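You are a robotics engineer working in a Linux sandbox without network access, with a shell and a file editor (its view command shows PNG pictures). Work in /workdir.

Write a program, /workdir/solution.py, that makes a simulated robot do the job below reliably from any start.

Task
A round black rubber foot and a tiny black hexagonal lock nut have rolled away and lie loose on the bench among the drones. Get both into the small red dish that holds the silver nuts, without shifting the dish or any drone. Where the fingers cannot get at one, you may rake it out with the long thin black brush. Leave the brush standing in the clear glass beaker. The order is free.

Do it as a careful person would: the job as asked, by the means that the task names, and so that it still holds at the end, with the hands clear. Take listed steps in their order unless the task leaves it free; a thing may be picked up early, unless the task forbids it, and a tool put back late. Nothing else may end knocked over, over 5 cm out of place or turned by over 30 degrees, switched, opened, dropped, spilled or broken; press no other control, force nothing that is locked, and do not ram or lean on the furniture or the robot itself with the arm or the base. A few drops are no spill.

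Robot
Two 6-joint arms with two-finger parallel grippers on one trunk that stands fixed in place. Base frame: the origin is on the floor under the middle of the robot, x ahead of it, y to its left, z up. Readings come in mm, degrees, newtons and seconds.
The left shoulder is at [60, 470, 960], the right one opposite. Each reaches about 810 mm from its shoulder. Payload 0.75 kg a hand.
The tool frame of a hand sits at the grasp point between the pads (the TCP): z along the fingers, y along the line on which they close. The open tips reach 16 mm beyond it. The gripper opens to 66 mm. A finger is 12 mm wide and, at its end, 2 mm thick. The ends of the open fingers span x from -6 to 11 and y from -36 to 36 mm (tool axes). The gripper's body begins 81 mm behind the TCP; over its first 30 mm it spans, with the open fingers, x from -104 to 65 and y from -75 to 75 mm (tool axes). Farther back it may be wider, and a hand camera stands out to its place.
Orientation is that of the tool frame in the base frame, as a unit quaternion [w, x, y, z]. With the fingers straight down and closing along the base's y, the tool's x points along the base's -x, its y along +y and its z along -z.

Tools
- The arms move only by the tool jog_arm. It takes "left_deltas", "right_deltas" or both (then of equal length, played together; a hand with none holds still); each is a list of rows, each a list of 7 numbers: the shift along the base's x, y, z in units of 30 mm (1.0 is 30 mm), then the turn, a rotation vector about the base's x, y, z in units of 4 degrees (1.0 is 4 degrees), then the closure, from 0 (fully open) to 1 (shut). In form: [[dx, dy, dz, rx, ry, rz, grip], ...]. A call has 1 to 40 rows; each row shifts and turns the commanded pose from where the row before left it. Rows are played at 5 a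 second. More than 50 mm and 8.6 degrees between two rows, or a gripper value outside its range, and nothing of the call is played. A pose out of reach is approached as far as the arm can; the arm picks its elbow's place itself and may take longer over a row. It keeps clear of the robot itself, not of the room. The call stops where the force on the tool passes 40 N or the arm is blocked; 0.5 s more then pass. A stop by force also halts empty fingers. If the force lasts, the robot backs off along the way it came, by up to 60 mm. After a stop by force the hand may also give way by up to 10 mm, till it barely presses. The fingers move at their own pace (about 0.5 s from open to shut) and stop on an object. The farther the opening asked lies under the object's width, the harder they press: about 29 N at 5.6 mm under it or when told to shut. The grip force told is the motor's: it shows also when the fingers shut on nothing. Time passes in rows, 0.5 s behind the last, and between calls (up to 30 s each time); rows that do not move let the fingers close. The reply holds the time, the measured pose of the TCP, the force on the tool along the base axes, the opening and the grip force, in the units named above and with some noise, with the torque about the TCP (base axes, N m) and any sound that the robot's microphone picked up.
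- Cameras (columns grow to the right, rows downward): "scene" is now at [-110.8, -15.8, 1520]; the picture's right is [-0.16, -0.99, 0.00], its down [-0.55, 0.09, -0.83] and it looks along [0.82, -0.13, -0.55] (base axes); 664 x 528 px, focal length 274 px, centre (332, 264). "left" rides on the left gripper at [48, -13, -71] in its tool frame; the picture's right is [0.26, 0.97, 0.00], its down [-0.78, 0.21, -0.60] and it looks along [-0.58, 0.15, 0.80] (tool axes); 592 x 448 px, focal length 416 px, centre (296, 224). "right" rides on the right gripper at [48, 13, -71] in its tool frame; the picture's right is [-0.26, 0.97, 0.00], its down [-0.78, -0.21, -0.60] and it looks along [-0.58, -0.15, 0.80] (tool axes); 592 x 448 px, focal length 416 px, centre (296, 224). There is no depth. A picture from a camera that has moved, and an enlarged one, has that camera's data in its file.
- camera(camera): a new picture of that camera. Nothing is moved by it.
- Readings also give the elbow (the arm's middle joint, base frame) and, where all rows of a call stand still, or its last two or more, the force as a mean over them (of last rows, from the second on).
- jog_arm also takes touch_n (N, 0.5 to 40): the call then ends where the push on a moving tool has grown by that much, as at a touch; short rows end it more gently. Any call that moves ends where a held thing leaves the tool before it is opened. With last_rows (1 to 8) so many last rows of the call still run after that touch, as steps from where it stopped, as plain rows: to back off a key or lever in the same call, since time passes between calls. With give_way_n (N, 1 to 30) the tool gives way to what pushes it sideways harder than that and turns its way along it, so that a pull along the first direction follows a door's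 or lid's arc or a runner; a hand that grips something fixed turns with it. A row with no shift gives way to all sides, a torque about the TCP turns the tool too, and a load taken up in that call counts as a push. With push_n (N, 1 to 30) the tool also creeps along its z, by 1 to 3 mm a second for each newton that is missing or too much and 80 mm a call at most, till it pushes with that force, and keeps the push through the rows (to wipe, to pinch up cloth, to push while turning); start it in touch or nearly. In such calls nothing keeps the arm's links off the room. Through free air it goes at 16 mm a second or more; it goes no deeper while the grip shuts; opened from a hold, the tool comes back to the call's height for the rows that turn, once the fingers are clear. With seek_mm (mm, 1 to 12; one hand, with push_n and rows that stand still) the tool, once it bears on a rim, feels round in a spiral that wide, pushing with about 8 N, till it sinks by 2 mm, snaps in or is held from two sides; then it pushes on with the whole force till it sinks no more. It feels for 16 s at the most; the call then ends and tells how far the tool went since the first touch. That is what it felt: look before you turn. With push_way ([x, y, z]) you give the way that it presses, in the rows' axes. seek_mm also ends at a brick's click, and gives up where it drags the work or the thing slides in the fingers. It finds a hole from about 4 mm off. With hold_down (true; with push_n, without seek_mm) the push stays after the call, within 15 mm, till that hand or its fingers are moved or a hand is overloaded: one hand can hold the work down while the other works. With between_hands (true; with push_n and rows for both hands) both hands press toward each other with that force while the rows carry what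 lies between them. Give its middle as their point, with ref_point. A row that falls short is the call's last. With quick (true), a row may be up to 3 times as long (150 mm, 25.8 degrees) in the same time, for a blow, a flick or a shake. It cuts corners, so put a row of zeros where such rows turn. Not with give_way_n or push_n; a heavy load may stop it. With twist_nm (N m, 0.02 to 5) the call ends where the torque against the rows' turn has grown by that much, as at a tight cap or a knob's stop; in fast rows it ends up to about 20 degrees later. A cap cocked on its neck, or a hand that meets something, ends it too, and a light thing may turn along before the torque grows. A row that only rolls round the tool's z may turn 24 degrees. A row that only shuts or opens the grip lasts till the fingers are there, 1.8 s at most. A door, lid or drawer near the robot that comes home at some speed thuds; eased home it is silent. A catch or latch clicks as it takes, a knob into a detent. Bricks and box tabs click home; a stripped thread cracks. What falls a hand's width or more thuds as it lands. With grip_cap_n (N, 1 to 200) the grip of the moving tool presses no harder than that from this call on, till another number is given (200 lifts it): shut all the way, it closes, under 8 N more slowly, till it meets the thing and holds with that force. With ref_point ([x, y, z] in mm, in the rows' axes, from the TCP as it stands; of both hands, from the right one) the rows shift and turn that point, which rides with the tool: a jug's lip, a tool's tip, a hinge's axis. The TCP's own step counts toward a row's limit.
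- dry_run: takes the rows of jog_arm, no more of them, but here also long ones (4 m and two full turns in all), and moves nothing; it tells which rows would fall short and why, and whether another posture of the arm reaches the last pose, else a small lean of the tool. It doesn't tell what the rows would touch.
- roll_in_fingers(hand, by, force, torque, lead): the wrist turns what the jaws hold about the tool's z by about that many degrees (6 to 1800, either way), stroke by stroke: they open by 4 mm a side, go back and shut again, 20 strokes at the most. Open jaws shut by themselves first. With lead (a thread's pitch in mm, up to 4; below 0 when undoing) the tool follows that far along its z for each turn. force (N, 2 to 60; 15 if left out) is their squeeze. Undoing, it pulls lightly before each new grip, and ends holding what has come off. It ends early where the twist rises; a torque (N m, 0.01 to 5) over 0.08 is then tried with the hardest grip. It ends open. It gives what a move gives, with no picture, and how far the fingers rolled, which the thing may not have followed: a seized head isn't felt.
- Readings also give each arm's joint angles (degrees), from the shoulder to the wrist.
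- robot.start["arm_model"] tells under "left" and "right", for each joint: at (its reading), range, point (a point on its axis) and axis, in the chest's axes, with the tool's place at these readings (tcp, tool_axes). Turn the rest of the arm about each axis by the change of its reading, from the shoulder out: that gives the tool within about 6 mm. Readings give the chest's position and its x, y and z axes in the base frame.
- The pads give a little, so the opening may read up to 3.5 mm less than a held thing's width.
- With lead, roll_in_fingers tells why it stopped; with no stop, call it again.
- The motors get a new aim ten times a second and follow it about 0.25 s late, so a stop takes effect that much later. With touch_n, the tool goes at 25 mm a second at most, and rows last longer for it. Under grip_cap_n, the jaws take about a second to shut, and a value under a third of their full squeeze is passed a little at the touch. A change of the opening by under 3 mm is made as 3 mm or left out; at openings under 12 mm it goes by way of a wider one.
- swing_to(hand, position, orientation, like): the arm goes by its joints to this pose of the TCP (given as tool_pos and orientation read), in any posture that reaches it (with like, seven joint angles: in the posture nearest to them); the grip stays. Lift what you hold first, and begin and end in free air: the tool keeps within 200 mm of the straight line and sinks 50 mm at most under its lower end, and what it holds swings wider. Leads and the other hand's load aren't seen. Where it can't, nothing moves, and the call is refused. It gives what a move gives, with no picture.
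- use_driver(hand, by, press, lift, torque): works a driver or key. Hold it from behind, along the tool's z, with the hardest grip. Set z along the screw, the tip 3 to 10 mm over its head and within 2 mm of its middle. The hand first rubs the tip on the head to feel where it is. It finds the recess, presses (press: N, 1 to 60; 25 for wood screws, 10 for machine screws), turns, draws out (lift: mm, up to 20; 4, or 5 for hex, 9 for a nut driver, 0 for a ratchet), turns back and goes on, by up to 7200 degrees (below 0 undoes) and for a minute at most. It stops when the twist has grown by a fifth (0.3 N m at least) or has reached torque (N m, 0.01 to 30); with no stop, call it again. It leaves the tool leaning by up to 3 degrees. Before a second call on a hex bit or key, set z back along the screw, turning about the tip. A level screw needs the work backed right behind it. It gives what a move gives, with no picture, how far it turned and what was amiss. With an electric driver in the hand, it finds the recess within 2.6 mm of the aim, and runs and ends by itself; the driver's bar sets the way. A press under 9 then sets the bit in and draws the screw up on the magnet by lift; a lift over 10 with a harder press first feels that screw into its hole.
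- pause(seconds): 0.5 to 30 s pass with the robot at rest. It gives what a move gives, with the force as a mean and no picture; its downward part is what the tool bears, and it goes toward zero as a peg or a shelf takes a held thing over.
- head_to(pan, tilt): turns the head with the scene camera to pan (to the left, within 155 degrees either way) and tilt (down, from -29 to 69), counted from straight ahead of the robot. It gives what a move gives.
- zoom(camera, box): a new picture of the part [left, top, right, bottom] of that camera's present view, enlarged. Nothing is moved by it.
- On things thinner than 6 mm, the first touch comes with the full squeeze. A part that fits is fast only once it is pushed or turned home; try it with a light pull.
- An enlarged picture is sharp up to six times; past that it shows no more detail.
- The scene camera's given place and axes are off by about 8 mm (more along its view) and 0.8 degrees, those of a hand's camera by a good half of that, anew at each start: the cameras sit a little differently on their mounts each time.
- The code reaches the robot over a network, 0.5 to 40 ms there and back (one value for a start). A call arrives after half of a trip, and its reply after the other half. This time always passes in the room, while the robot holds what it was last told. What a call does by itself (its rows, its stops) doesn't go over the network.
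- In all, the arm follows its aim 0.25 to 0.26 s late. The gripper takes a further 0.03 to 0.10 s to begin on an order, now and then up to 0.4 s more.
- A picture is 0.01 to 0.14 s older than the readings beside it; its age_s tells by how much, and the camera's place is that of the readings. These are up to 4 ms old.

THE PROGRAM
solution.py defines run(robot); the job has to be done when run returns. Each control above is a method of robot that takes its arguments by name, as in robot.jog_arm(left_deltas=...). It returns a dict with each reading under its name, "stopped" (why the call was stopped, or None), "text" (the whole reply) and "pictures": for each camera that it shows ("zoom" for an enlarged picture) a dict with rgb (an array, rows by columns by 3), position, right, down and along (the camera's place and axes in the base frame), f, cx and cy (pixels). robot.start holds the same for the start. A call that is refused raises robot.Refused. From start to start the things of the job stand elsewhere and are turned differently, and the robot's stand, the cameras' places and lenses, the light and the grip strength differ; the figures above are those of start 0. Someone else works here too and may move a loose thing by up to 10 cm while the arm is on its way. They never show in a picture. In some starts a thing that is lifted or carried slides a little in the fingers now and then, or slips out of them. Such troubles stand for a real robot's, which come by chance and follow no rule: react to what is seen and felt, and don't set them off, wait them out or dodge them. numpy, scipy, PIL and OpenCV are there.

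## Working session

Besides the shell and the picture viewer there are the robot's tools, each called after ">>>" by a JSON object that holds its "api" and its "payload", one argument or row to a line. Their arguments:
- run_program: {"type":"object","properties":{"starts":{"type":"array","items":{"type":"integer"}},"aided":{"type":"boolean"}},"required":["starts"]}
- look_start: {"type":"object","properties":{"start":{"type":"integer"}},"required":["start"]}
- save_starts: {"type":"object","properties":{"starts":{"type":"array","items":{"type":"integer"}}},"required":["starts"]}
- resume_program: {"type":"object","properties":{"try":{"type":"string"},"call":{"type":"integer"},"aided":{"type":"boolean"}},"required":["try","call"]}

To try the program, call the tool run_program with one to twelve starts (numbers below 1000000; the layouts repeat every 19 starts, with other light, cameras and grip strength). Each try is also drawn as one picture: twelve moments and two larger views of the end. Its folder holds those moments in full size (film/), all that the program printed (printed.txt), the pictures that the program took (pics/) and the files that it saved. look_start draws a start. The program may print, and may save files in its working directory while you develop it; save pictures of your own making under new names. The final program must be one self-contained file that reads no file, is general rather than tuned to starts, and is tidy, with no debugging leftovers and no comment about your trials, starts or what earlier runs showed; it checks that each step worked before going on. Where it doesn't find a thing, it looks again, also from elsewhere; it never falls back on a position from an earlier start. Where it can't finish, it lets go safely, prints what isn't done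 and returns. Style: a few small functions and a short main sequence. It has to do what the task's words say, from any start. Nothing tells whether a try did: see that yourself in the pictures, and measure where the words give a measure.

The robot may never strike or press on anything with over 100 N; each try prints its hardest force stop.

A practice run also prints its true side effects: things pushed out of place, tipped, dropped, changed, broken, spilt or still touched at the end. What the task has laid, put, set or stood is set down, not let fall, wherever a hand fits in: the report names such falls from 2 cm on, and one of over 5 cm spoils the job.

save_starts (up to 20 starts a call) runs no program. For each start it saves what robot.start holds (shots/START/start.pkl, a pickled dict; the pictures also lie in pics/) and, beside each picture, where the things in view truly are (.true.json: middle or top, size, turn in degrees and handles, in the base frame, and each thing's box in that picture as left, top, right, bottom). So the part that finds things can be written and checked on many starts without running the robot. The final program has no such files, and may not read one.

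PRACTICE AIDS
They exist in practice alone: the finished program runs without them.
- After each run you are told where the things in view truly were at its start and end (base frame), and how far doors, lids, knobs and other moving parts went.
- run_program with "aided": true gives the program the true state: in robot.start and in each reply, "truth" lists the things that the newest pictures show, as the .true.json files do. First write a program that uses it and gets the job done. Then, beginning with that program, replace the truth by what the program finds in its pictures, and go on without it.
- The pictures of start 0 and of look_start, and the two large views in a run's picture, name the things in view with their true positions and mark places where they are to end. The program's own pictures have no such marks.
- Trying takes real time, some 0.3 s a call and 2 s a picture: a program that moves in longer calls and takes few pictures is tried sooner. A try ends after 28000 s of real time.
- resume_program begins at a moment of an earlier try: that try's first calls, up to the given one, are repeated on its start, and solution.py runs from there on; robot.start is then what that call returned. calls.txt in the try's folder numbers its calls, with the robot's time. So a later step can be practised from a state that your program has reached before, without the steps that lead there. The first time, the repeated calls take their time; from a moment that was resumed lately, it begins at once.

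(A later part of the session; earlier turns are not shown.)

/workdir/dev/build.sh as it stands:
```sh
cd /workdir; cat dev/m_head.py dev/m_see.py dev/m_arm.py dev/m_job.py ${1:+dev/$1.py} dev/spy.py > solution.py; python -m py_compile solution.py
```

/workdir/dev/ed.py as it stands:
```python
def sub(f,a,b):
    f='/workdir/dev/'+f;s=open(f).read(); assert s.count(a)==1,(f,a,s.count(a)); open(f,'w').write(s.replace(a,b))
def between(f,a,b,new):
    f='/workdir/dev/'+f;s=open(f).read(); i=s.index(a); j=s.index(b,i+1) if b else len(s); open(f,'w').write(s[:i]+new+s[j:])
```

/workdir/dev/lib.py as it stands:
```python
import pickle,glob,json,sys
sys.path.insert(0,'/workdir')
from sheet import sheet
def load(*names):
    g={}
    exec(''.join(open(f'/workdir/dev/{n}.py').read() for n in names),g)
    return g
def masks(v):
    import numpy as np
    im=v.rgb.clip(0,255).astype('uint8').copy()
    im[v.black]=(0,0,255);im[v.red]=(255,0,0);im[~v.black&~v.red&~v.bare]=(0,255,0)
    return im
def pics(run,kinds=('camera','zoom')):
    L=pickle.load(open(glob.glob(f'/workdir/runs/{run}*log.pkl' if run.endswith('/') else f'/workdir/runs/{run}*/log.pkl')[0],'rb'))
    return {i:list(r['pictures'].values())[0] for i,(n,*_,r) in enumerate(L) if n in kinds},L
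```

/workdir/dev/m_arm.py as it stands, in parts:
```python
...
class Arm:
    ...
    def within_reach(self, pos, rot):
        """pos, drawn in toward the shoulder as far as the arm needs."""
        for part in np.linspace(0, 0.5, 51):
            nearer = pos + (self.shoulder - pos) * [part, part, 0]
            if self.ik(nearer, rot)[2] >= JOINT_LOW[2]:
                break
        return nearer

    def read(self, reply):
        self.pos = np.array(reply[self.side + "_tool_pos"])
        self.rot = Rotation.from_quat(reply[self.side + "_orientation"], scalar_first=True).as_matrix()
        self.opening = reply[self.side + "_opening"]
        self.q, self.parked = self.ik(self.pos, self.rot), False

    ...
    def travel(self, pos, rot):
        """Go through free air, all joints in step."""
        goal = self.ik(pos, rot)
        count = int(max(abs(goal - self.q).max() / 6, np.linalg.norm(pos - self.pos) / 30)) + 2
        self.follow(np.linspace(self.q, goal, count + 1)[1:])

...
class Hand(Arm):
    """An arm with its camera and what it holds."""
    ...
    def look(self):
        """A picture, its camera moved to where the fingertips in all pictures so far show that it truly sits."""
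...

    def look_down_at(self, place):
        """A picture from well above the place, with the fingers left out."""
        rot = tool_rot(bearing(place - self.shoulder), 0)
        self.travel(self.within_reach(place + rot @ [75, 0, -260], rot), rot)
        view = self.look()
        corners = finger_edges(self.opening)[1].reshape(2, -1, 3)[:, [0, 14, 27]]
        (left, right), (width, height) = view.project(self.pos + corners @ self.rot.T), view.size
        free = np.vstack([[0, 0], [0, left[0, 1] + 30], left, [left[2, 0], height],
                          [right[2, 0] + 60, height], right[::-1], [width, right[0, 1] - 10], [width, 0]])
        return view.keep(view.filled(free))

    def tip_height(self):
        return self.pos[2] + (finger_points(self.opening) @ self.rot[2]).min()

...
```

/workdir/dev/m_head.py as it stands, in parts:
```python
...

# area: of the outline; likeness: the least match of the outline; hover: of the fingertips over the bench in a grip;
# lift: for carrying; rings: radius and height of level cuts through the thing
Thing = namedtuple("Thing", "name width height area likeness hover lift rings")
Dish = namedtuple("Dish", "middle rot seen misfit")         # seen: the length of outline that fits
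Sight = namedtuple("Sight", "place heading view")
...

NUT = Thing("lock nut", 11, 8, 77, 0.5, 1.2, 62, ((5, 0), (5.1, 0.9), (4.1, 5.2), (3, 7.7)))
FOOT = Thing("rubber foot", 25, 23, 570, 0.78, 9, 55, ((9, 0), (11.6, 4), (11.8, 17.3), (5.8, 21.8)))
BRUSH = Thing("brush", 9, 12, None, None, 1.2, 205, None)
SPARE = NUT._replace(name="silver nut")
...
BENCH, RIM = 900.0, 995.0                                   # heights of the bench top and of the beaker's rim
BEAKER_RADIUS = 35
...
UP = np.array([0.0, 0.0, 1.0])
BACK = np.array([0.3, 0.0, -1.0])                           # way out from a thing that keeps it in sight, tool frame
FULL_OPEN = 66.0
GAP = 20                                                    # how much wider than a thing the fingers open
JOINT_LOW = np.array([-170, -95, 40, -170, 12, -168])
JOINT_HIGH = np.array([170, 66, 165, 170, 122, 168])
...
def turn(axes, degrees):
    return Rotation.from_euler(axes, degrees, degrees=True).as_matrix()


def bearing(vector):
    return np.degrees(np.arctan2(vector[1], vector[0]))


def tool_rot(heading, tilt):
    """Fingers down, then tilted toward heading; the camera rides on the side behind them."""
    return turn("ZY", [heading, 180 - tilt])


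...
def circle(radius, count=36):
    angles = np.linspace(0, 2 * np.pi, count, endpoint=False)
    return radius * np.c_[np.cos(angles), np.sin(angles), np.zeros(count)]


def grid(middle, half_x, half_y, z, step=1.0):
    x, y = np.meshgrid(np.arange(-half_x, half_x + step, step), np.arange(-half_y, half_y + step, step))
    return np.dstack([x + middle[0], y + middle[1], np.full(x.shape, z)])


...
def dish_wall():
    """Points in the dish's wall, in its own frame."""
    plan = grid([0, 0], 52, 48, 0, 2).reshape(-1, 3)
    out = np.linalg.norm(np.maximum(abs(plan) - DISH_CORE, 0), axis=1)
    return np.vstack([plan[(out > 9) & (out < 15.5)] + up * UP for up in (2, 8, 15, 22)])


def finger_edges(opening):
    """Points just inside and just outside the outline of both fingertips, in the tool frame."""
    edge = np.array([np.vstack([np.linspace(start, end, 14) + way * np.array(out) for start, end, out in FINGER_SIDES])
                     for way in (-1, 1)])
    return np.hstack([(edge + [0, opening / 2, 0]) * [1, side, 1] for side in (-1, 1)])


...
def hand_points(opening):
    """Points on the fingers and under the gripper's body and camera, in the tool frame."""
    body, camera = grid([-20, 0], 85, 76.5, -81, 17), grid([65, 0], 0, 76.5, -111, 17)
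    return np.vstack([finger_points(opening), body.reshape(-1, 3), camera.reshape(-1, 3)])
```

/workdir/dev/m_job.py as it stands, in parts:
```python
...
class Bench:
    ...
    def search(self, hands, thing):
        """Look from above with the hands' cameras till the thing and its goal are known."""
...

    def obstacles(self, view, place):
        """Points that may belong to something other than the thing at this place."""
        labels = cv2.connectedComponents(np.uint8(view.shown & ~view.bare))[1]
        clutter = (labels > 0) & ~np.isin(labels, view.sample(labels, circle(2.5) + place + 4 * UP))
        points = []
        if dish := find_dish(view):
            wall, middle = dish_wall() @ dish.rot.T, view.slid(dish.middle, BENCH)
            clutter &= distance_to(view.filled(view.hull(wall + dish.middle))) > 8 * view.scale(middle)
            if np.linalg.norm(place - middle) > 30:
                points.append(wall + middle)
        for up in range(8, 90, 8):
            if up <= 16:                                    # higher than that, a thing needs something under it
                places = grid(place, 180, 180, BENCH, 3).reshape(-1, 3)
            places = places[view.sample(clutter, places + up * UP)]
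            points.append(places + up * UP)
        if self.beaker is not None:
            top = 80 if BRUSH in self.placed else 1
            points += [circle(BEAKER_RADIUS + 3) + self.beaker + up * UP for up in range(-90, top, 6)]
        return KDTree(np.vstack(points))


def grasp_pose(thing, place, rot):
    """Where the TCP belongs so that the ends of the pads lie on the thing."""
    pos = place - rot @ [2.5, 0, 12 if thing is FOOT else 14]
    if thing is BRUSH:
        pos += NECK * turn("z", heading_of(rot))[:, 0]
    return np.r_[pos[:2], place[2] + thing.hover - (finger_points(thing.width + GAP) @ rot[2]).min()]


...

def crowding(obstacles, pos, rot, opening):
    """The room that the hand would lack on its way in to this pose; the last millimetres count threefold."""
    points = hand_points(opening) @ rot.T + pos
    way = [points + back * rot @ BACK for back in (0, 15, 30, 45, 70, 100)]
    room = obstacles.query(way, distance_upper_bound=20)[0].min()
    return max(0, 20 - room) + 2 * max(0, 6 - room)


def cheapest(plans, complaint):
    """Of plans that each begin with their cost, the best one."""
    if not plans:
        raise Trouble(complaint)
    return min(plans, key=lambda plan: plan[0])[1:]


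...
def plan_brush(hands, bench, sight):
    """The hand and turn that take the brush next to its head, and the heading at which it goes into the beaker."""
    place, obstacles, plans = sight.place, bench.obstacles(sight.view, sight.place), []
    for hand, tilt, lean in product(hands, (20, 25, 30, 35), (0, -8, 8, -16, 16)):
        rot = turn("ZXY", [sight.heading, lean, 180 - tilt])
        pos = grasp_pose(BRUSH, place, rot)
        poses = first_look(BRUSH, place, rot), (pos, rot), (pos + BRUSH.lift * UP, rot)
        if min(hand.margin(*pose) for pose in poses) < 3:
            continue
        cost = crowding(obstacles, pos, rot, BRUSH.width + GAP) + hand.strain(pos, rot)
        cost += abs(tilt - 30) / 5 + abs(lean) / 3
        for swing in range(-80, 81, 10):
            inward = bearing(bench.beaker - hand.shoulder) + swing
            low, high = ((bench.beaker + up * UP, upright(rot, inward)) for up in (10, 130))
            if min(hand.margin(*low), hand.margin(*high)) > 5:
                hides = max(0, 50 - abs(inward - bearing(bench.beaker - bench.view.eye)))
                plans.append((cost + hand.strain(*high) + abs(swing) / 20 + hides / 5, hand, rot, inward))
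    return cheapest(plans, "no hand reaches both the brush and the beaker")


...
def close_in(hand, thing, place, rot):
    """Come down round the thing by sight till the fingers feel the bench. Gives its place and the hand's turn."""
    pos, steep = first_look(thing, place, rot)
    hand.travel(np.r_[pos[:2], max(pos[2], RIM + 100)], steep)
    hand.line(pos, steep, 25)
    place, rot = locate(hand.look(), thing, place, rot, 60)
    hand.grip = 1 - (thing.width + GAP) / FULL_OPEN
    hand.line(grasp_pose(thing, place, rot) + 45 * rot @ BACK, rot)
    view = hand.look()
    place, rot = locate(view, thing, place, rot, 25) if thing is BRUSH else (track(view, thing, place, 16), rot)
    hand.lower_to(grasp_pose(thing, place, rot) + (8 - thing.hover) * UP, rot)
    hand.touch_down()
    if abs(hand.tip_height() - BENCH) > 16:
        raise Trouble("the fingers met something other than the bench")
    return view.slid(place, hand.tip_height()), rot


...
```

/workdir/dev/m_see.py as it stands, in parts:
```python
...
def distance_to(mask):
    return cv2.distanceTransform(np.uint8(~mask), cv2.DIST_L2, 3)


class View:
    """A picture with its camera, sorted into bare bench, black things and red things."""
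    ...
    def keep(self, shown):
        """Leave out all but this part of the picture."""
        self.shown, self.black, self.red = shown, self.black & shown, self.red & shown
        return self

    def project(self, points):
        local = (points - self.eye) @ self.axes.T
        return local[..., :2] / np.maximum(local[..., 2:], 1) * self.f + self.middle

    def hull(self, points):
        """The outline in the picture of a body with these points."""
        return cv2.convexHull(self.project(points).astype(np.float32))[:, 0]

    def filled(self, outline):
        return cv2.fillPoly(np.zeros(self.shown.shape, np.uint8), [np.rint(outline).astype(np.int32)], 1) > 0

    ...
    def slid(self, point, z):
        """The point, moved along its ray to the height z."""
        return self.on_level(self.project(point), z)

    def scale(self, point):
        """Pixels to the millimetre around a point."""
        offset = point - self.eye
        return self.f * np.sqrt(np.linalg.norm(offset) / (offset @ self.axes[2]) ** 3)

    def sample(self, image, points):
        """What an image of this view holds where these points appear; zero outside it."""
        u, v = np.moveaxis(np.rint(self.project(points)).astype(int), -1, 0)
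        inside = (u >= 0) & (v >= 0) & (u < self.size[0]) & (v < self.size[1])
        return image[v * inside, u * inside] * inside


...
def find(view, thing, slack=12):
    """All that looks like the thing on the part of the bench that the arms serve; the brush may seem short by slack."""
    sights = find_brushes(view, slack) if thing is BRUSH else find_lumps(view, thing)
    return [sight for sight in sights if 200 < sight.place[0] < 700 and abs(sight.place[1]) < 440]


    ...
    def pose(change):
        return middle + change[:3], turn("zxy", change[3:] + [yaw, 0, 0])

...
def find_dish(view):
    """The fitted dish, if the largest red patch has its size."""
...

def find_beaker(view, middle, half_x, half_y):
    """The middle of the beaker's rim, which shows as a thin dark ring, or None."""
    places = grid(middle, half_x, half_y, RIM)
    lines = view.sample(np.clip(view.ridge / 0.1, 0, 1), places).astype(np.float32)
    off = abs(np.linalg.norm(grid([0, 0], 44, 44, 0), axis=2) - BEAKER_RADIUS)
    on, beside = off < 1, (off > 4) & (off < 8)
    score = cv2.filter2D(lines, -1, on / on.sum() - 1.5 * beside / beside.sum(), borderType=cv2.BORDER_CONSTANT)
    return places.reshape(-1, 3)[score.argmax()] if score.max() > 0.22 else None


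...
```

```bash
cd /workdir/dev; cat > /tmp/e.py <<'E'
import sys;sys.path.insert(0,'/workdir/dev')
from ed import *
# a working opening for each thing
between('m_head.py','# area: of the outline','Dish = namedtuple','''# area: of the outline; likeness: the least match of that outline; opening and hover: of the fingers round the thing
# and over the bench; lift: for carrying; rings: radius and height of level cuts through the thing
Thing = namedtuple("Thing", "name width height area likeness opening hover lift rings")
''')
sub('m_head.py','77, 0.5, 1.2,','77, 0.5, 31, 1.2,');sub('m_head.py','570, 0.78, 9,','570, 0.78, 45, 9,');sub('m_head.py','None, None, 1.2,','None, None, 44, 1.2,')
sub('m_head.py','GAP = 20                                                    # how much wider than a thing the fingers open\n','')
s=open('/workdir/dev/m_job.py').read().replace('(thing.width + GAP) / FULL_OPEN','thing.opening / FULL_OPEN').replace('thing.width + GAP','thing.opening').replace('BRUSH.width + GAP','BRUSH.opening');open('/workdir/dev/m_job.py','w').write(s)
# fingers left out of every picture taken with an open hand
between('m_arm.py','    def look_down_at(','    def tip_height','''    def look_past_fingers(self):
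        """A picture with the wide open fingers left out."""
        view, corners = self.look(), finger_edges(self.opening)[1].reshape(2, -1, 3)[:, [0, 14, 27]]
        (left, right), (width, height) = view.project(self.pos + corners @ self.rot.T), view.size
        free = np.vstack([[0, 0], [0, left[0, 1] + 30], left, [left[2, 0], height],
                          [right[2, 0] + 60, height], right[::-1], [width, right[0, 1] - 10], [width, 0]])
        return view.keep(view.filled(free))

    def look_down_at(self, place):
        rot = tool_rot(bearing(place - self.shoulder), 0)
        self.travel(self.within_reach(place + rot @ [75, 0, -260], rot), rot)
        return self.look_past_fingers()

''')
between('m_job.py','    def obstacles(self','def grasp_pose','''    def obstacles(self, view, place):
        """Points on the beaker and on what else stands round this place."""
        points = [clutter(view, place)]
        if self.beaker is not None:
            top = 80 if BRUSH in self.placed else 1
            points += [circle(BEAKER_RADIUS + 3) + self.beaker + up * UP for up in range(-90, top, 6)]
        return KDTree(np.vstack(points))


''')
sub('m_see.py','def find_beaker(','''def clutter(view, place):
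    """Points that may belong to something other than the thing at this place."""
    labels = cv2.connectedComponents(np.uint8(view.shown & ~view.bare))[1]
    others, points = (labels > 0) & ~np.isin(labels, view.sample(labels, circle(2.5) + place + 4 * UP)), []
    if dish := find_dish(view):
        wall, middle = dish_wall() @ dish.rot.T, view.slid(dish.middle, BENCH)
        others &= distance_to(view.filled(view.hull(wall + dish.middle))) > 8 * view.scale(middle)
        if np.linalg.norm(place - middle) > 30:
            points.append(wall + middle)
    for up in range(8, 90, 8):
        if up <= 16:                                        # higher than that, a thing needs something under it
            places = grid(place, 180, 180, BENCH, 3).reshape(-1, 3)
        places = places[view.sample(others, places + up * UP)]
        points.append(places + up * UP)
    return np.vstack(points)


def find_beaker(''')
between('m_job.py','def crowding(','def cheapest','''def room_for(obstacles, pos, rot, opening):
    """The least room, up to 20 mm, that the hand has on its way in to this pose."""
    points = hand_points(opening) @ rot.T + pos
    way = [points + back * rot @ BACK for back in (0, 15, 30, 45, 70, 100)]
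    return min(obstacles.query(way, distance_upper_bound=20)[0].min(), 20)


def crowding(obstacles, pos, rot, opening):
    """A cost for the room that the hand lacks; the last millimetres count threefold."""
    room = room_for(obstacles, pos, rot, opening)
    return 20 - room + 2 * max(0, 6 - room)


''')
E
python /tmp/e.py; cat > t14.py <<'E'
# room seen by the hand at the first look
from lib import *
G=load('m_head','m_see','m_arm','m_job');globals().update(G)
import re
res={};ims=[]
for f in sorted(glob.glob('/workdir/runs/02[123]*/dev.txt')):
    run=f.split('/')[3];P,L=pics(run+'/');t=None
    class R: start=L[0][2]
    for l in open(f):
        if m:=re.search(r'plan (lock|rubber|brush)\D*([\d.]+)',l): t={'lock':NUT,'rubber':FOOT,'brush':BRUSH}[m[1]];n=0;side=re.search('left|right',l)[0];cost=m[2]
        if m:=re.search(r'mount \[(.*)\]',l): mt=np.array(m[1].split(),float)
        if t and (m:=re.search(r'\[(\d+) \d+\] locate',l)):
            k=int(m[1]);n+=1
            if n>1: continue
            h=Hand(R,side);h.read([e[2] for e in L[:k] if 'clock' in e[2]][-1]);v=View(P[k]);v.eye=h.pos+h.rot@mt;h.look=lambda:v;v=h.look_past_fingers()
            s=find(v,t,45)
            if not s: print('none',run,k);continue
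            rot=h.rot@turn('y',-15 if t is BRUSH else 0);p=s[0].place
            room=room_for(KDTree(clutter(v,p)),grasp_pose(t,p,rot),rot,t.opening)
            res.setdefault(t.name,[]).append((round(float(room),1),run[4:],k,cost))
for k,v in res.items(): print(k,len(v),sorted(v)[:7])
E
python t14.py
```

```text
lock nut 24 [(0.3, 'start13', 13, '22.9'), (0.9, 'start19', 13, '20.9'), (1.3, 'start25', 13, '22.3'), (1.6, 'start6', 13, '20.8'), (1.9, 'start22', 46, '34.8'), (2.2, 'start26', 13, '20.6'), (2.7, 'start16', 13, '21.1')]
rubber foot 22 [(0.7, 'start13', 55, '9.7'), (0.7, 'start22', 88, '3.3'), (0.7, 'start3', 57, '1.7'), (1.2, 'start17', 88, '6.7'), (2.9, 'start26', 56, '8.2'), (3.6, 'start21', 68, '3.3'), (6.1, 'start24', 79, '10.8')]
brush 21 [(0.3, 'start18', 99, '3.2'), (0.6, 'start16', 108, '1.0'), (1.5, 'start12', 96, '24.8'), (2.8, 'start3', 100, '1.0'), (2.9, 'start17', 130, '1.5'), (3.4, 'start26', 99, '1.0'), (3.5, 'start19', 169, '0.5')]
```

```bash
cd /workdir; wc -l dev/m_*.py dev/spy.py; cat dev/m_head.py dev/m_see.py
```

```text
  205 dev/m_arm.py
  112 dev/m_head.py
  324 dev/m_job.py
  280 dev/m_see.py
   39 dev/m_view.py
  100 dev/spy.py
 1060 total
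"""Put the rubber foot and the lock nut into the red dish and stand the brush in the beaker.

The head camera finds the things, a hand's camera steers the last of the way, and the fingers feel for the bench.
After every go the head camera checks what is done. Lengths are in mm and angles in degrees.
"""
from collections import namedtuple
from itertools import product

import cv2
import numpy as np
from scipy.optimize import least_squares
from scipy.spatial import ConvexHull, KDTree
from scipy.spatial.transform import Rotation

# area: of the outline; likeness: the least match of that outline; opening and hover: of the fingers round the thing
# and over the bench; lift: for carrying; rings: radius and height of level cuts through the thing
Thing = namedtuple("Thing", "name width height area likeness opening hover lift rings")
Dish = namedtuple("Dish", "middle rot seen misfit")         # seen: the length of outline that fits
Sight = namedtuple("Sight", "place heading view")
Load = namedtuple("Load", "thing pos rot base")             # the pose of the pick; the thing's base in the tool frame

NUT = Thing("lock nut", 11, 8, 77, 0.5, 31, 1.2, 62, ((5, 0), (5.1, 0.9), (4.1, 5.2), (3, 7.7)))
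FOOT = Thing("rubber foot", 25, 23, 570, 0.78, 45, 9, 55, ((9, 0), (11.6, 4), (11.8, 17.3), (5.8, 21.8)))
BRUSH = Thing("brush", 9, 12, None, None, 44, 1.2, 205, None)
SPARE = NUT._replace(name="silver nut")
THINGS = NUT, FOOT, BRUSH
BENCH, RIM = 900.0, 995.0                                   # heights of the bench top and of the beaker's rim
BEAKER_RADIUS = 35
DISH_CORE = np.array([36.3, 31.7, 0])                       # from the dish's middle to that of a rounded corner
NECK, HANDLE = 21, 130                                      # from the brush's head to the grip and to its end
TRIES, ROUNDS = 3, 2

UP = np.array([0.0, 0.0, 1.0])
BACK = np.array([0.3, 0.0, -1.0])                           # way out from a thing that keeps it in sight, tool frame
FULL_OPEN = 66.0
JOINT_LOW = np.array([-170, -95, 40, -170, 12, -168])
JOINT_HIGH = np.array([170, 66, 165, 170, 122, 168])
FRICTION = np.array([0.13, 1.0, 0.42, 0.1, 0.25, 0.15])     # how far a moving joint trails
SAG = np.array([0, -1.15, -0.25, 0, -0.05, 0])              # how far the weight pulls it off
FINGER_SIDES = (([7, 4.9, 16], [14, 8.9, -6], [0.4, 0.4, 0.6]),     # a fingertip's outline: from, to, outward
                ([7, 0, 16], [-1.8, 0, 16], [0, -0.8, 0.3]),
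                ([-1.8, 0, 16], [-8.4, 1.8, -6], [0, -0.9, 0]))


class Trouble(Exception):
    """A step did not work; the caller looks again and retries."""


class Missing(Trouble):
    """A hand's camera does not show the thing where it was expected."""


# ---------------------------------------------------------------- shapes


def turn(axes, degrees):
    return Rotation.from_euler(axes, degrees, degrees=True).as_matrix()


def bearing(vector):
    return np.degrees(np.arctan2(vector[1], vector[0]))


def tool_rot(heading, tilt):
    """Fingers down, then tilted toward heading; the camera rides on the side behind them."""
    return turn("ZY", [heading, 180 - tilt])


def heading_of(rot):
    return bearing(rot[:, 2] - rot[:, 0])


def circle(radius, count=36):
    angles = np.linspace(0, 2 * np.pi, count, endpoint=False)
    return radius * np.c_[np.cos(angles), np.sin(angles), np.zeros(count)]


def grid(middle, half_x, half_y, z, step=1.0):
    x, y = np.meshgrid(np.arange(-half_x, half_x + step, step), np.arange(-half_y, half_y + step, step))
    return np.dstack([x + middle[0], y + middle[1], np.full(x.shape, z)])


def dish_ring(radius, z):
    """The corners of a level line round the dish, in its own frame."""
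    ring = circle(1, 24) @ turn("z", 7.5)
    return ring * radius + np.sign(ring) * DISH_CORE + z * UP


def dish_wall():
    """Points in the dish's wall, in its own frame."""
    plan = grid([0, 0], 52, 48, 0, 2).reshape(-1, 3)
    out = np.linalg.norm(np.maximum(abs(plan) - DISH_CORE, 0), axis=1)
    return np.vstack([plan[(out > 9) & (out < 15.5)] + up * UP for up in (2, 8, 15, 22)])


def finger_edges(opening):
    """Points just inside and just outside the outline of both fingertips, in the tool frame."""
    edge = np.array([np.vstack([np.linspace(start, end, 14) + way * np.array(out) for start, end, out in FINGER_SIDES])
                     for way in (-1, 1)])
    return np.hstack([(edge + [0, opening / 2, 0]) * [1, side, 1] for side in (-1, 1)])


def finger_points(opening):
    """Points on the fingers, in the tool frame."""
    return np.array([(2.5 + x * (4.5 + 0.35 * up), side * (opening / 2 + 2 + 0.2 * up), 16 - up)
                     for up, x, side in product((0, 4, 8, 14, 20, 30, 45, 65), (-1, 0, 1), (-1, 1))])


def hand_points(opening):
    """Points on the fingers and under the gripper's body and camera, in the tool frame."""
    body, camera = grid([-20, 0], 85, 76.5, -81, 17), grid([65, 0], 0, 76.5, -111, 17)
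    return np.vstack([finger_points(opening), body.reshape(-1, 3), camera.reshape(-1, 3)])


# ---------------------------------------------------------------- seeing


def disc(radius):
    return cv2.getStructuringElement(cv2.MORPH_ELLIPSE, (2 * int(radius) + 1,) * 2)


def outlines(mask):
    """The outline of each patch of a mask, also of those that lie in another's hole."""
    found, tree = cv2.findContours(np.uint8(mask), cv2.RETR_CCOMP, cv2.CHAIN_APPROX_NONE)
    return [points[:, 0] for i, points in enumerate(found) if tree[0, i, 3] < 0 and len(points) > 12]


def distance_to(mask):
    return cv2.distanceTransform(np.uint8(~mask), cv2.DIST_L2, 3)


class View:
    """A picture with its camera, sorted into bare bench, black things and red things."""

    def __init__(self, picture):
        self.eye = np.array(picture["position"], float)
        self.axes = np.array([picture["right"], picture["down"], picture["along"]])
        self.f, self.middle = picture["f"], np.array([picture["cx"], picture["cy"]]) - 0.5
        self.rgb = cv2.GaussianBlur(picture["rgb"].astype(np.float32), (0, 0), 0.9) + 2
        self.size = np.array(self.rgb.shape[1::-1])
        self.shown = np.ones(self.rgb.shape[:2], bool)
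        r, g, b = self.rgb.transpose(2, 0, 1)
        beige = (g > 70) & (g > 0.8 * r) & (b > 0.55 * r) & (b < 0.98 * r)
        r, g, b = (self.rgb / (np.median(self.rgb[beige], axis=0) if beige.any() else 150)).transpose(2, 0, 1)
        coarse = cv2.resize(g, None, fx=0.125, fy=0.125, interpolation=cv2.INTER_AREA)
        light = cv2.blur(cv2.morphologyEx(coarse, cv2.MORPH_CLOSE, disc(14)), (5, 5))
        shade = g / np.maximum(cv2.resize(light, tuple(self.size)), 0.55)
        tone = shade * (1 - 1.6 * np.clip(b / r - 1.05, 0, 0.22))
        coloured = (r > 1.25 * g + 0.03) | (g > 1.25 * r + 0.03)
        self.ridge = cv2.morphologyEx(shade, cv2.MORPH_BLACKHAT, disc(3))       # thin dark lines
        self.red = r > 1.55 * g + 0.04
        self.black = (tone < 0.36) & ~coloured
        self.bare = (tone >= 0.36) & ~coloured & ((b < 1.25 * r + 0.02) | (self.rgb[..., 0] > 235))

    def keep(self, shown):
        """Leave out all but this part of the picture."""
        self.shown, self.black, self.red = shown, self.black & shown, self.red & shown
        return self

    def project(self, points):
        local = (points - self.eye) @ self.axes.T
        return local[..., :2] / np.maximum(local[..., 2:], 1) * self.f + self.middle

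    def hull(self, points):
        """The outline in the picture of a body with these points."""
        return cv2.convexHull(self.project(points).astype(np.float32))[:, 0]

    def filled(self, outline):
        return cv2.fillPoly(np.zeros(self.shown.shape, np.uint8), [np.rint(outline).astype(np.int32)], 1) > 0

    def rays(self, pixels):
        rays = (pixels - self.middle) / self.f @ self.axes[:2] + self.axes[2]
        return rays / np.linalg.norm(rays, axis=-1, keepdims=True)

    def on_level(self, pixels, z):
        """Where the rays through these pixels meet the height z."""
        rays = self.rays(pixels)
        return self.eye + rays * (z - self.eye[2]) / np.minimum(rays[..., 2:], -0.01)

    def slid(self, point, z):
        """The point, moved along its ray to the height z."""
        return self.on_level(self.project(point), z)

    def scale(self, point):
        """Pixels to the millimetre around a point."""
        offset = point - self.eye
        return self.f * np.sqrt(np.linalg.norm(offset) / (offset @ self.axes[2]) ** 3)

    def sample(self, image, points):
        """What an image of this view holds where these points appear; zero outside it."""
        u, v = np.moveaxis(np.rint(self.project(points)).astype(int), -1, 0)
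        inside = (u >= 0) & (v >= 0) & (u < self.size[0]) & (v < self.size[1])
        return image[v * inside, u * inside] * inside


def head_view(robot):
    """The head camera's picture, and the bench top in it enlarged in three parts that are set side by side."""
    whole = View(robot.camera(camera="scene")["pictures"]["scene"])
    top, (width, height) = whole.project(np.array([730, 0, RIM]))[1], whole.size * 5 / 16
    parts = [robot.zoom(camera="scene", box=[left, top, left + width, top + height])["pictures"]["zoom"]
             for left in whole.size[0] / 2 + width * np.array([-1.5, -0.5, 0.5])]
    view = View(dict(parts[0], rgb=np.hstack([part["rgb"] for part in parts])))
    labels = cv2.connectedComponents(np.uint8(view.bare), connectivity=4)[1]
    bench = labels == np.bincount(labels[labels > 0], minlength=2)[1:].argmax() + 1
    return whole, view.keep(np.maximum.accumulate(bench[::-1])[::-1])


def close_up(robot, camera, view, point, half):
    """An enlargement of the camera's view that reaches half millimetres to either side of the point."""
    size = view.size * min(2 * half * view.scale(point) / view.size[0], 1)
    corner = np.clip(view.project(point) - size / 2, 0, view.size - size)
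    near = View(robot.zoom(camera=camera, box=np.r_[corner, corner + size].round(2).tolist())["pictures"]["zoom"])
    near.eye = view.eye
    return near


def patches(view, mask, z):
    """Hull, place (at the height z) and area in mm2 of each patch that lies wholly in the picture."""
    for outline in outlines(mask):
        hull = cv2.convexHull(outline)[:, 0]
        moments = cv2.moments(hull)
        if moments["m00"] > 20 and (hull > 0).all() and (hull < view.size - 1).all():
            place = view.on_level(np.array([moments["m10"], moments["m01"]]) / moments["m00"], z)
            yield hull, place, moments["m00"] / view.scale(place) ** 2


def edge_scores(view, pairs, places):
    """For each place of a grid, the share of the pairs of points that straddle a dark thing's edge when set there."""
    inner, outer = view.sample(np.log(view.rgb.max(axis=2)), places[:, :, None, None] + pairs).transpose(2, 0, 1, 3)
    return cv2.GaussianBlur(np.clip(2 * (outer - inner), -1, 1).mean(axis=2), (0, 0), 1.0)


def match_lump(view, thing, base, within):
    """Where on the level of base the outline of the nut or the foot fits best, and how well."""
    hull = view.hull(np.vstack([circle(radius) + base + z * UP for radius, z in thing.rings]))
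    hull = np.vstack([hull, hull[:1]])
    way = np.r_[0, np.cumsum(np.linalg.norm(np.diff(hull, axis=0), axis=1))]
    outline = np.transpose([np.interp(np.arange(60) * way[-1] / 60, way, column) for column in hull.T])
    out = (np.roll(outline, -1, axis=0) - np.roll(outline, 1, axis=0))[:, ::-1] * [1, -1]
    middle = base + thing.height / 2 * UP
    out *= view.scale(middle) * (0.3 + thing.width / 35) / np.linalg.norm(out, axis=1, keepdims=True)
    pairs = view.eye + view.rays(np.array([outline - out, outline + out])) * np.linalg.norm(middle - view.eye) - middle
    places = grid(base, within, within, base[2], 0.5)
    scores = np.max([edge_scores(view, pairs * size + middle - base, places) for size in (0.92, 1, 1.08)], axis=0)
    return places.reshape(-1, 3)[scores.argmax()], scores.max()


def find_lumps(view, thing):
    """The black patches of the thing's size and outline that no wire leads to, the likeliest first."""
    found = []
    for hull, place, area in patches(view, ~view.bare, BENCH + 0.45 * thing.height):
        misfit = abs(np.log(area / thing.area))
        short, long = sorted(cv2.minAreaRect(hull)[1])
        if misfit < 0.6 and long < 1.6 * short:
            inside = view.filled(hull)
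            away = distance_to(inside) / view.scale(place)
            black, wire = view.black[inside].mean(), view.ridge[(away > 2.5) & (away < 6)].max(initial=0)
            if black > 0.45 and wire < 0.4:
                base, score = match_lump(view, thing, np.r_[place[:2], BENCH], 6)
                if score > thing.likeness:
                    found.append((misfit - black + 4 * wire - score, Sight(base, None, view)))
    return [sight for _, sight in sorted(found, key=lambda pair: pair[0])]


def as_brush(points, slack):
    """If these points of a 0.5 mm grid form a head and a handle: where the two meet, and the handle's heading."""
    handle = points
    for _ in range(3):
        if len(handle) < 1000:
            return None
        middle, axis = handle.mean(axis=0), np.linalg.eigh(np.cov(handle.T))[1][:, 2]
        along = (points - middle) @ axis
        slices = ((along - along.min()) / 2).astype(int)
        widths = np.bincount(slices) / 8
        wide = widths > np.median(widths) + 7
        handle = points[~wide[slices] & (widths[slices] > 0.7 * np.median(widths))]
    if 4 < np.median(widths) < 14.5 and 0.02 < wide.mean() < 0.33:
        start = min(along[wide[slices]], key=abs)
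        if abs(along - start).max() > HANDLE - slack:
            return np.r_[(middle + start * axis)[:2], BENCH], bearing(-start * axis)
    return None


def find_brushes(view, slack):
    """The long black patches that have the shape of the lying brush."""
    for outline in outlines(view.black):
        rim = view.on_level(outline, BENCH + 6)[:, :2]
        low, high = rim.min(axis=0), rim.max(axis=0)
        if 90 < np.linalg.norm(high - low) < 260:
            places = grid((low + high) / 2, *(high - low) / 2, BENCH + 6, 0.5)
            if found := as_brush(places[view.sample(view.filled(outline), places)], slack):
                yield Sight(*found, view)


def find(view, thing, slack=12):
    """All that looks like the thing on the part of the bench that the arms serve; the brush may seem short by slack."""
    sights = find_brushes(view, slack) if thing is BRUSH else find_lumps(view, thing)
    return [sight for sight in sights if 200 < sight.place[0] < 700 and abs(sight.place[1]) < 440]


def fit_dish(view, middle, yaw):
    """Fit the dish to the red outline. Where something hides a part, the outline runs inside and counts for little."""
    shell, scale = np.vstack([dish_ring(14.7, 8), dish_ring(15.4, 17), dish_ring(13.5, 22.2)]), view.scale(middle)
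    solid = cv2.morphologyEx(np.uint8(view.red), cv2.MORPH_OPEN, disc(2 * scale))
    outline = np.vstack([np.zeros((0, 2), int)] + outlines(solid))
    near = np.linalg.norm(view.on_level(outline, middle[2] + 15) - middle, axis=1) < 110
    outline = outline[near & ((outline > 1) & (outline < view.size - 2)).all(axis=1)][::3]

    def pose(change):
        return middle + change[:3], turn("zxy", change[3:] + [yaw, 0, 0])

    def gaps(change, give_outside, give_inside):
        pos, rot = pose(change)
        sides = ConvexHull(view.project(shell @ rot.T + pos)).equations
        outside = (outline @ sides[:, :2].T + sides[:, 2]).max(axis=1) / scale
        give = np.where(outside > 0, give_outside, give_inside)
        return np.r_[give * np.arctan(outside / give), change / [100, 100, 8, 20, 1, 1]]

    change = np.zeros(6)
    for give in (20, 2), (4, 0.7), (0.5, 0.5):
        fit = least_squares(gaps, change, args=give, max_nfev=30)
        change = fit.x
    return Dish(*pose(change), (abs(fit.fun[:-6]) < 0.5).sum() * 3 / scale, fit.cost)


def find_dish(view):
    """The fitted dish, if the largest red patch has its size."""
    for outline in sorted(outlines(view.red), key=cv2.contourArea)[-1:]:
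        (x, y), sides, yaw = cv2.minAreaRect(view.on_level(outline, BENCH + 15)[:, :2].astype(np.float32))
        if 85 < min(sides) and max(sides) < 140:
            fits = [fit_dish(view, np.array([x, y, BENCH]), yaw + extra) for extra in (0, 90)]
            return min(fits, key=lambda dish: dish.misfit)
    return None


def dish_contents(view, dish):
    """The things that show in the dish, each with its spot in the dish's frame."""
    scale, mouth = view.scale(dish.middle), view.filled(view.hull(dish_ring(10, 22) @ dish.rot.T + dish.middle))
    glow = view.rgb[..., 0] * mouth / np.percentile(view.rgb[mouth, 0], 70)
    dark, dim = mouth & (glow < 0.32), glow < 0.65 * cv2.morphologyEx(glow, cv2.MORPH_CLOSE, disc(7 * scale))
    rest, spots, contents = mouth & (dark | dim | ~view.red), grid([0, 0], 41, 36, 0).reshape(-1, 3), []
    for thing, mask, needed in (FOOT, rest, 0.8), (NUT, dark, 0.25), (SPARE, rest, 0.6):
        body = np.vstack([circle(radius * part, 12) + (z + 2) * UP for radius, z in thing.rings for part in (0.5, 1)])
        points = (spots[:, None] + body) @ dish.rot.T + dish.middle
        while (cover := view.sample(mask & rest, points).mean(axis=1)).max() > needed:
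            contents.append((thing, spots[cover.argmax()]))
            rest = rest & (distance_to(view.filled(view.hull(points[cover.argmax()]))) > scale * thing.width / 10)
    return contents


def clutter(view, place):
    """Points that may belong to something other than the thing at this place."""
    labels = cv2.connectedComponents(np.uint8(view.shown & ~view.bare))[1]
    others, points = (labels > 0) & ~np.isin(labels, view.sample(labels, circle(2.5) + place + 4 * UP)), []
    if dish := find_dish(view):
        wall, middle = dish_wall() @ dish.rot.T, view.slid(dish.middle, BENCH)
        others &= distance_to(view.filled(view.hull(wall + dish.middle))) > 8 * view.scale(middle)
        if np.linalg.norm(place - middle) > 30:
            points.append(wall + middle)
    for up in range(8, 90, 8):
        if up <= 16:                                        # higher than that, a thing needs something under it
            places = grid(place, 180, 180, BENCH, 3).reshape(-1, 3)
        places = places[view.sample(others, places + up * UP)]
        points.append(places + up * UP)
    return np.vstack(points)


def find_beaker(view, middle, half_x, half_y):
    """The middle of the beaker's rim, which shows as a thin dark ring, or None."""
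    places = grid(middle, half_x, half_y, RIM)
    lines = view.sample(np.clip(view.ridge / 0.1, 0, 1), places).astype(np.float32)
    off = abs(np.linalg.norm(grid([0, 0], 44, 44, 0), axis=2) - BEAKER_RADIUS)
    on, beside = off < 1, (off > 4) & (off < 8)
    score = cv2.filter2D(lines, -1, on / on.sum() - 1.5 * beside / beside.sum(), borderType=cv2.BORDER_CONSTANT)
    return places.reshape(-1, 3)[score.argmax()] if score.max() > 0.22 else None


def brush_end(view, before, expected):
    """The point nearest to the expected one on the ray through the hanging brush's lower end, or None."""
    pixels = np.dstack(np.meshgrid(*map(np.arange, view.size)))
    new = view.black & ~before.sample(before.black, view.on_level(pixels, RIM))
    rays = view.rays(pixels[cv2.morphologyEx(np.uint8(new), cv2.MORPH_OPEN, disc(2 * view.scale(expected))) > 0])
    points = view.eye + rays * (rays @ (expected - view.eye))[:, None]
    points = points[np.linalg.norm(points - expected, axis=1) < 50]
    return points[np.argsort(points[:, 2])[:40]].mean(axis=0) if len(points) > 100 else None


def brush_stands(view, beaker):
    """Whether a black rod runs from the beaker's floor to its rim."""
    floor = np.vstack([circle(radius) for radius in range(4, 29, 4)]) + [*beaker[:2], BENCH + 6]
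    rods = np.linspace(floor[:, None], beaker + circle(BEAKER_RADIUS - 4, 72), 20)
    return view.sample(view.black, rods).mean(axis=0).max() > 0.8
```

```bash
cd /workdir; cat dev/m_arm.py
```

```text
# ---------------------------------------------------------------- moving


class Arm:
    """One arm, steered joint by joint so that sag and friction can be allowed for."""

    def __init__(self, robot, side):
        self.robot, self.side = robot, side
        model = robot.start["arm_model"][side]
        shoulder, elbow, wrist = np.array(model["point"])[[1, 3, 5]]
        self.shoulder = shoulder + robot.start["chest position"]
        links = np.diff([shoulder, elbow, wrist, model["tcp"]], axis=0)
        self.upper, self.fore, self.hand = np.linalg.norm(links, axis=1)
        self.crook = model["at"][3] - np.degrees(np.arccos(links[0] @ links[1] / self.upper / self.fore))
        self.sag, self.way, self.grip = SAG, np.zeros(6), 0.0
        self.read(robot.start)
        self.aim = self.pos, self.rot

    def fk(self, q):
        fore = turn("ZY", [q[0], q[1] + q[2]])
        rot = fore @ turn("ZYZ", q[3:])
        elbow = self.shoulder + self.upper * turn("ZY", [q[0], q[1] + self.crook])[:, 2]
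        return elbow + self.fore * fore[:, 2] + self.hand * rot[:, 2], rot

    def ik(self, pos, rot):
        x, y, z = pos - self.hand * rot[:, 2] - self.shoulder
        cos = (x * x + y * y + z * z - self.upper ** 2 - self.fore ** 2) / (2 * self.upper * self.fore)
        bend = np.arccos(np.clip(cos, -1, 1))
        rise = np.arctan2(self.fore * np.sin(bend), self.upper + self.fore * np.cos(bend))
        q = np.degrees([np.arctan2(y, x), np.arctan2(np.hypot(x, y), z) - rise, bend]) + [0, -self.crook, self.crook]
        wrist = Rotation.from_matrix(turn("ZY", [q[0], q[1] + q[2]]).T @ rot)
        return np.r_[q, wrist.as_euler("ZYZ", degrees=True)]

    def margin(self, pos, rot):
        """Degrees left to the nearest joint limit at this pose."""
        q = self.ik(pos, rot)
        return min((q - JOINT_LOW).min(), (JOINT_HIGH - q).min())

    def strain(self, pos, rot):
        """A cost for stretching the arm, whose friction then reads as a force near the one that stops it."""
        return max(0, 58 - self.ik(pos, rot)[2]) / 2

    def within_reach(self, pos, rot):
        """pos, drawn in toward the shoulder as far as the arm needs."""
        for part in np.linspace(0, 0.5, 51):
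            nearer = pos + (self.shoulder - pos) * [part, part, 0]
            if self.ik(nearer, rot)[2] >= JOINT_LOW[2]:
                break
        return nearer

    def read(self, reply):
        self.pos = np.array(reply[self.side + "_tool_pos"])
        self.rot = Rotation.from_quat(reply[self.side + "_orientation"], scalar_first=True).as_matrix()
        self.opening = reply[self.side + "_opening"]
        self.q, self.parked = self.ik(self.pos, self.rot), False

    def play(self, rows, **options):
        for first in range(0, len(rows), 40):
            reply = self.robot.jog_arm(**{self.side + "_deltas": rows[first:first + 40]}, **options)
            self.read(reply)
            if reply["stopped"]:
                self.aim = self.pos, self.rot
                raise Trouble(reply["stopped"])

    def follow(self, path, free=True):
        """Play a list of joint postures, each aimed ahead by what the joints will trail."""
        before, rows = self.q, []
        for q in path:
            self.way = np.where(abs(q - before) > 0.06, np.sign(q - before), self.way)
            pos, rot = self.fk(q + self.sag + FRICTION * self.way)
            spin = Rotation.from_matrix(rot @ self.aim[1].T).as_rotvec(degrees=True)
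            step = np.r_[(pos - self.aim[0]) / 30, spin / 4]
            parts = int(max(np.linalg.norm(step[:3]) / 1.6, np.linalg.norm(step[3:]) / 2.1)) + 1
            rows += [[*(step / parts).tolist(), self.grip]] * parts
            self.aim, before = (pos, rot), q
        self.play(rows + [[0] * 6 + [self.grip]])
        if free:
            self.sag = self.sag + 0.4 * np.clip(path[-1] - self.q, -1, 1)

    def travel(self, pos, rot):
        """Go through free air, all joints in step."""
        goal = self.ik(pos, rot)
        count = int(max(abs(goal - self.q).max() / 6, np.linalg.norm(pos - self.pos) / 30)) + 2
        self.follow(np.linspace(self.q, goal, count + 1)[1:])

    def line(self, pos, rot, step=15, free=True):
        """Go in a straight line; free is false where the tool may touch something."""
        if self.ik(pos, rot)[2] < 20:
            raise Trouble(f"the {self.side} arm cannot reach there")
        spin = Rotation.from_matrix(rot @ self.rot.T).as_rotvec()
        count = int(max(np.linalg.norm(pos - self.pos) / step, np.degrees(np.linalg.norm(spin)) / 5)) + 1
        path = [self.ik(self.pos + (pos - self.pos) * part, Rotation.from_rotvec(spin * part).as_matrix() @ self.rot)
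                for part in np.arange(1, count + 1) / count]
        self.follow(path, free)

    def nudge(self, up):
        self.aim = self.aim[0] + up * UP, self.aim[1]
        self.play([[0, 0, float(up) / 30, 0, 0, 0, self.grip], [0] * 6 + [self.grip]])

    def lower_to(self, pos, rot):
        """Settle over pos and come straight down, so that the joints' friction holds no surprise at the end."""
        for _ in range(4):
            self.line(pos + 12 * UP, rot, 10)
            if np.linalg.norm((pos - self.pos)[:2]) < 1.5:
                break
        self.line(pos + 5 * UP, rot, 3, free=False)
        for _ in range(2):
            if self.pos[2] > pos[2] + 0.5:
                self.nudge(max(pos[2] - self.pos[2], -6))

    def touch_down(self):
        """Sink in short steps till something holds the tool up, then ease off."""
        for height in self.pos[2] - np.arange(2, 37, 2):
            self.nudge(-2)
            if self.pos[2] > height + 2.5:
                return self.nudge(self.pos[2] - height)
        raise Trouble("nothing was felt below the tool")

    def open_to(self, width, **options):
        self.grip = 1 - float(width) / FULL_OPEN
        self.play([[0] * 6 + [self.grip]] * 2, **options)

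    def park(self):
        """Lift the hand out of the head camera's view; the closing swing sets the motors' aim to a known pose."""
        pos, rot = self.shoulder + [200, -0.08 * self.shoulder[1], 270], tool_rot(0, 15)
        self.travel(pos, rot)
        quat = Rotation.from_matrix(rot).as_quat(scalar_first=True)
        self.read(self.robot.swing_to(hand=self.side, position=pos.tolist(), orientation=quat.tolist()))
        self.aim, self.sag, self.parked = (pos, rot), SAG, True


class Hand(Arm):
    """An arm with its camera and what it holds."""

    def __init__(self, robot, side):
        super().__init__(robot, side)
        told = (robot.start["pictures"][side]["position"] - self.pos) @ self.rot
        self.mounts = told + np.array([grid([0, 0], 18, 18, z, 0.5) for z in range(-15, 16, 3)]) @ turn("y", 30)
        self.evidence = np.zeros(self.mounts.shape[:3])
        self.load = None

    def look(self):
        """A picture, its camera moved to where the fingertips in all pictures so far show that it truly sits."""
        view = View(self.robot.camera(camera=self.side)["pictures"][self.side])
        if self.load is None:
            tips = finger_edges(self.opening) @ self.rot.T
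            self.evidence += [edge_scores(view, tips, view.eye - layer @ self.rot.T) for layer in self.mounts]
        view.eye = self.pos + self.rot @ self.mounts.reshape(-1, 3)[self.evidence.argmax()]
        return view

    def look_past_fingers(self):
        """A picture with the wide open fingers left out."""
        view, corners = self.look(), finger_edges(self.opening)[1].reshape(2, -1, 3)[:, [0, 14, 27]]
        (left, right), (width, height) = view.project(self.pos + corners @ self.rot.T), view.size
        free = np.vstack([[0, 0], [0, left[0, 1] + 30], left, [left[2, 0], height],
                          [right[2, 0] + 60, height], right[::-1], [width, right[0, 1] - 10], [width, 0]])
        return view.keep(view.filled(free))

    def look_down_at(self, place):
        rot = tool_rot(bearing(place - self.shoulder), 0)
        self.travel(self.within_reach(place + rot @ [75, 0, -260], rot), rot)
        return self.look_past_fingers()

    def tip_height(self):
        return self.pos[2] + (finger_points(self.opening) @ self.rot[2]).min()

    def holds(self, thing):
        return 0.55 * thing.width < self.opening < 1.15 * thing.width + 3

    def check_hold(self):
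        if not self.holds(self.load.thing):
            raise Trouble(f"the {self.load.thing.name} slipped")

    def let_go(self, wider):
        self.load = None
        self.open_to(min(self.opening + wider, FULL_OPEN))

    def put_back(self):
        """Set what is held down where it was taken."""
        thing, pos, rot, _ = self.load
        self.line(np.r_[self.pos[:2], max(self.pos[2], pos[2] + thing.lift)], self.rot)
        self.travel(pos + thing.lift * UP, rot)
        self.line(pos + 10 * UP, rot)
        self.touch_down()

    def withdraw(self):
        """Put back whatever is still held and park with open fingers. Tells whether the hand got there."""
        for _ in range(TRIES):
            try:
                if self.load and self.holds(self.load.thing):
                    self.put_back()
                if self.grip == 1:
                    self.let_go(12)
                if not self.parked:
                    above = np.r_[self.pos[:2] - 30 * self.rot[:2, 2], max(self.pos[2], RIM + 70)]
                    self.line(self.within_reach(above, self.rot), self.rot, 25)
                    self.grip = 0.0
                    self.park()
                return True
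            except (Trouble, self.robot.Refused) as trouble:
                print("Trouble:", trouble)
        self.let_go(12)
        return False
```

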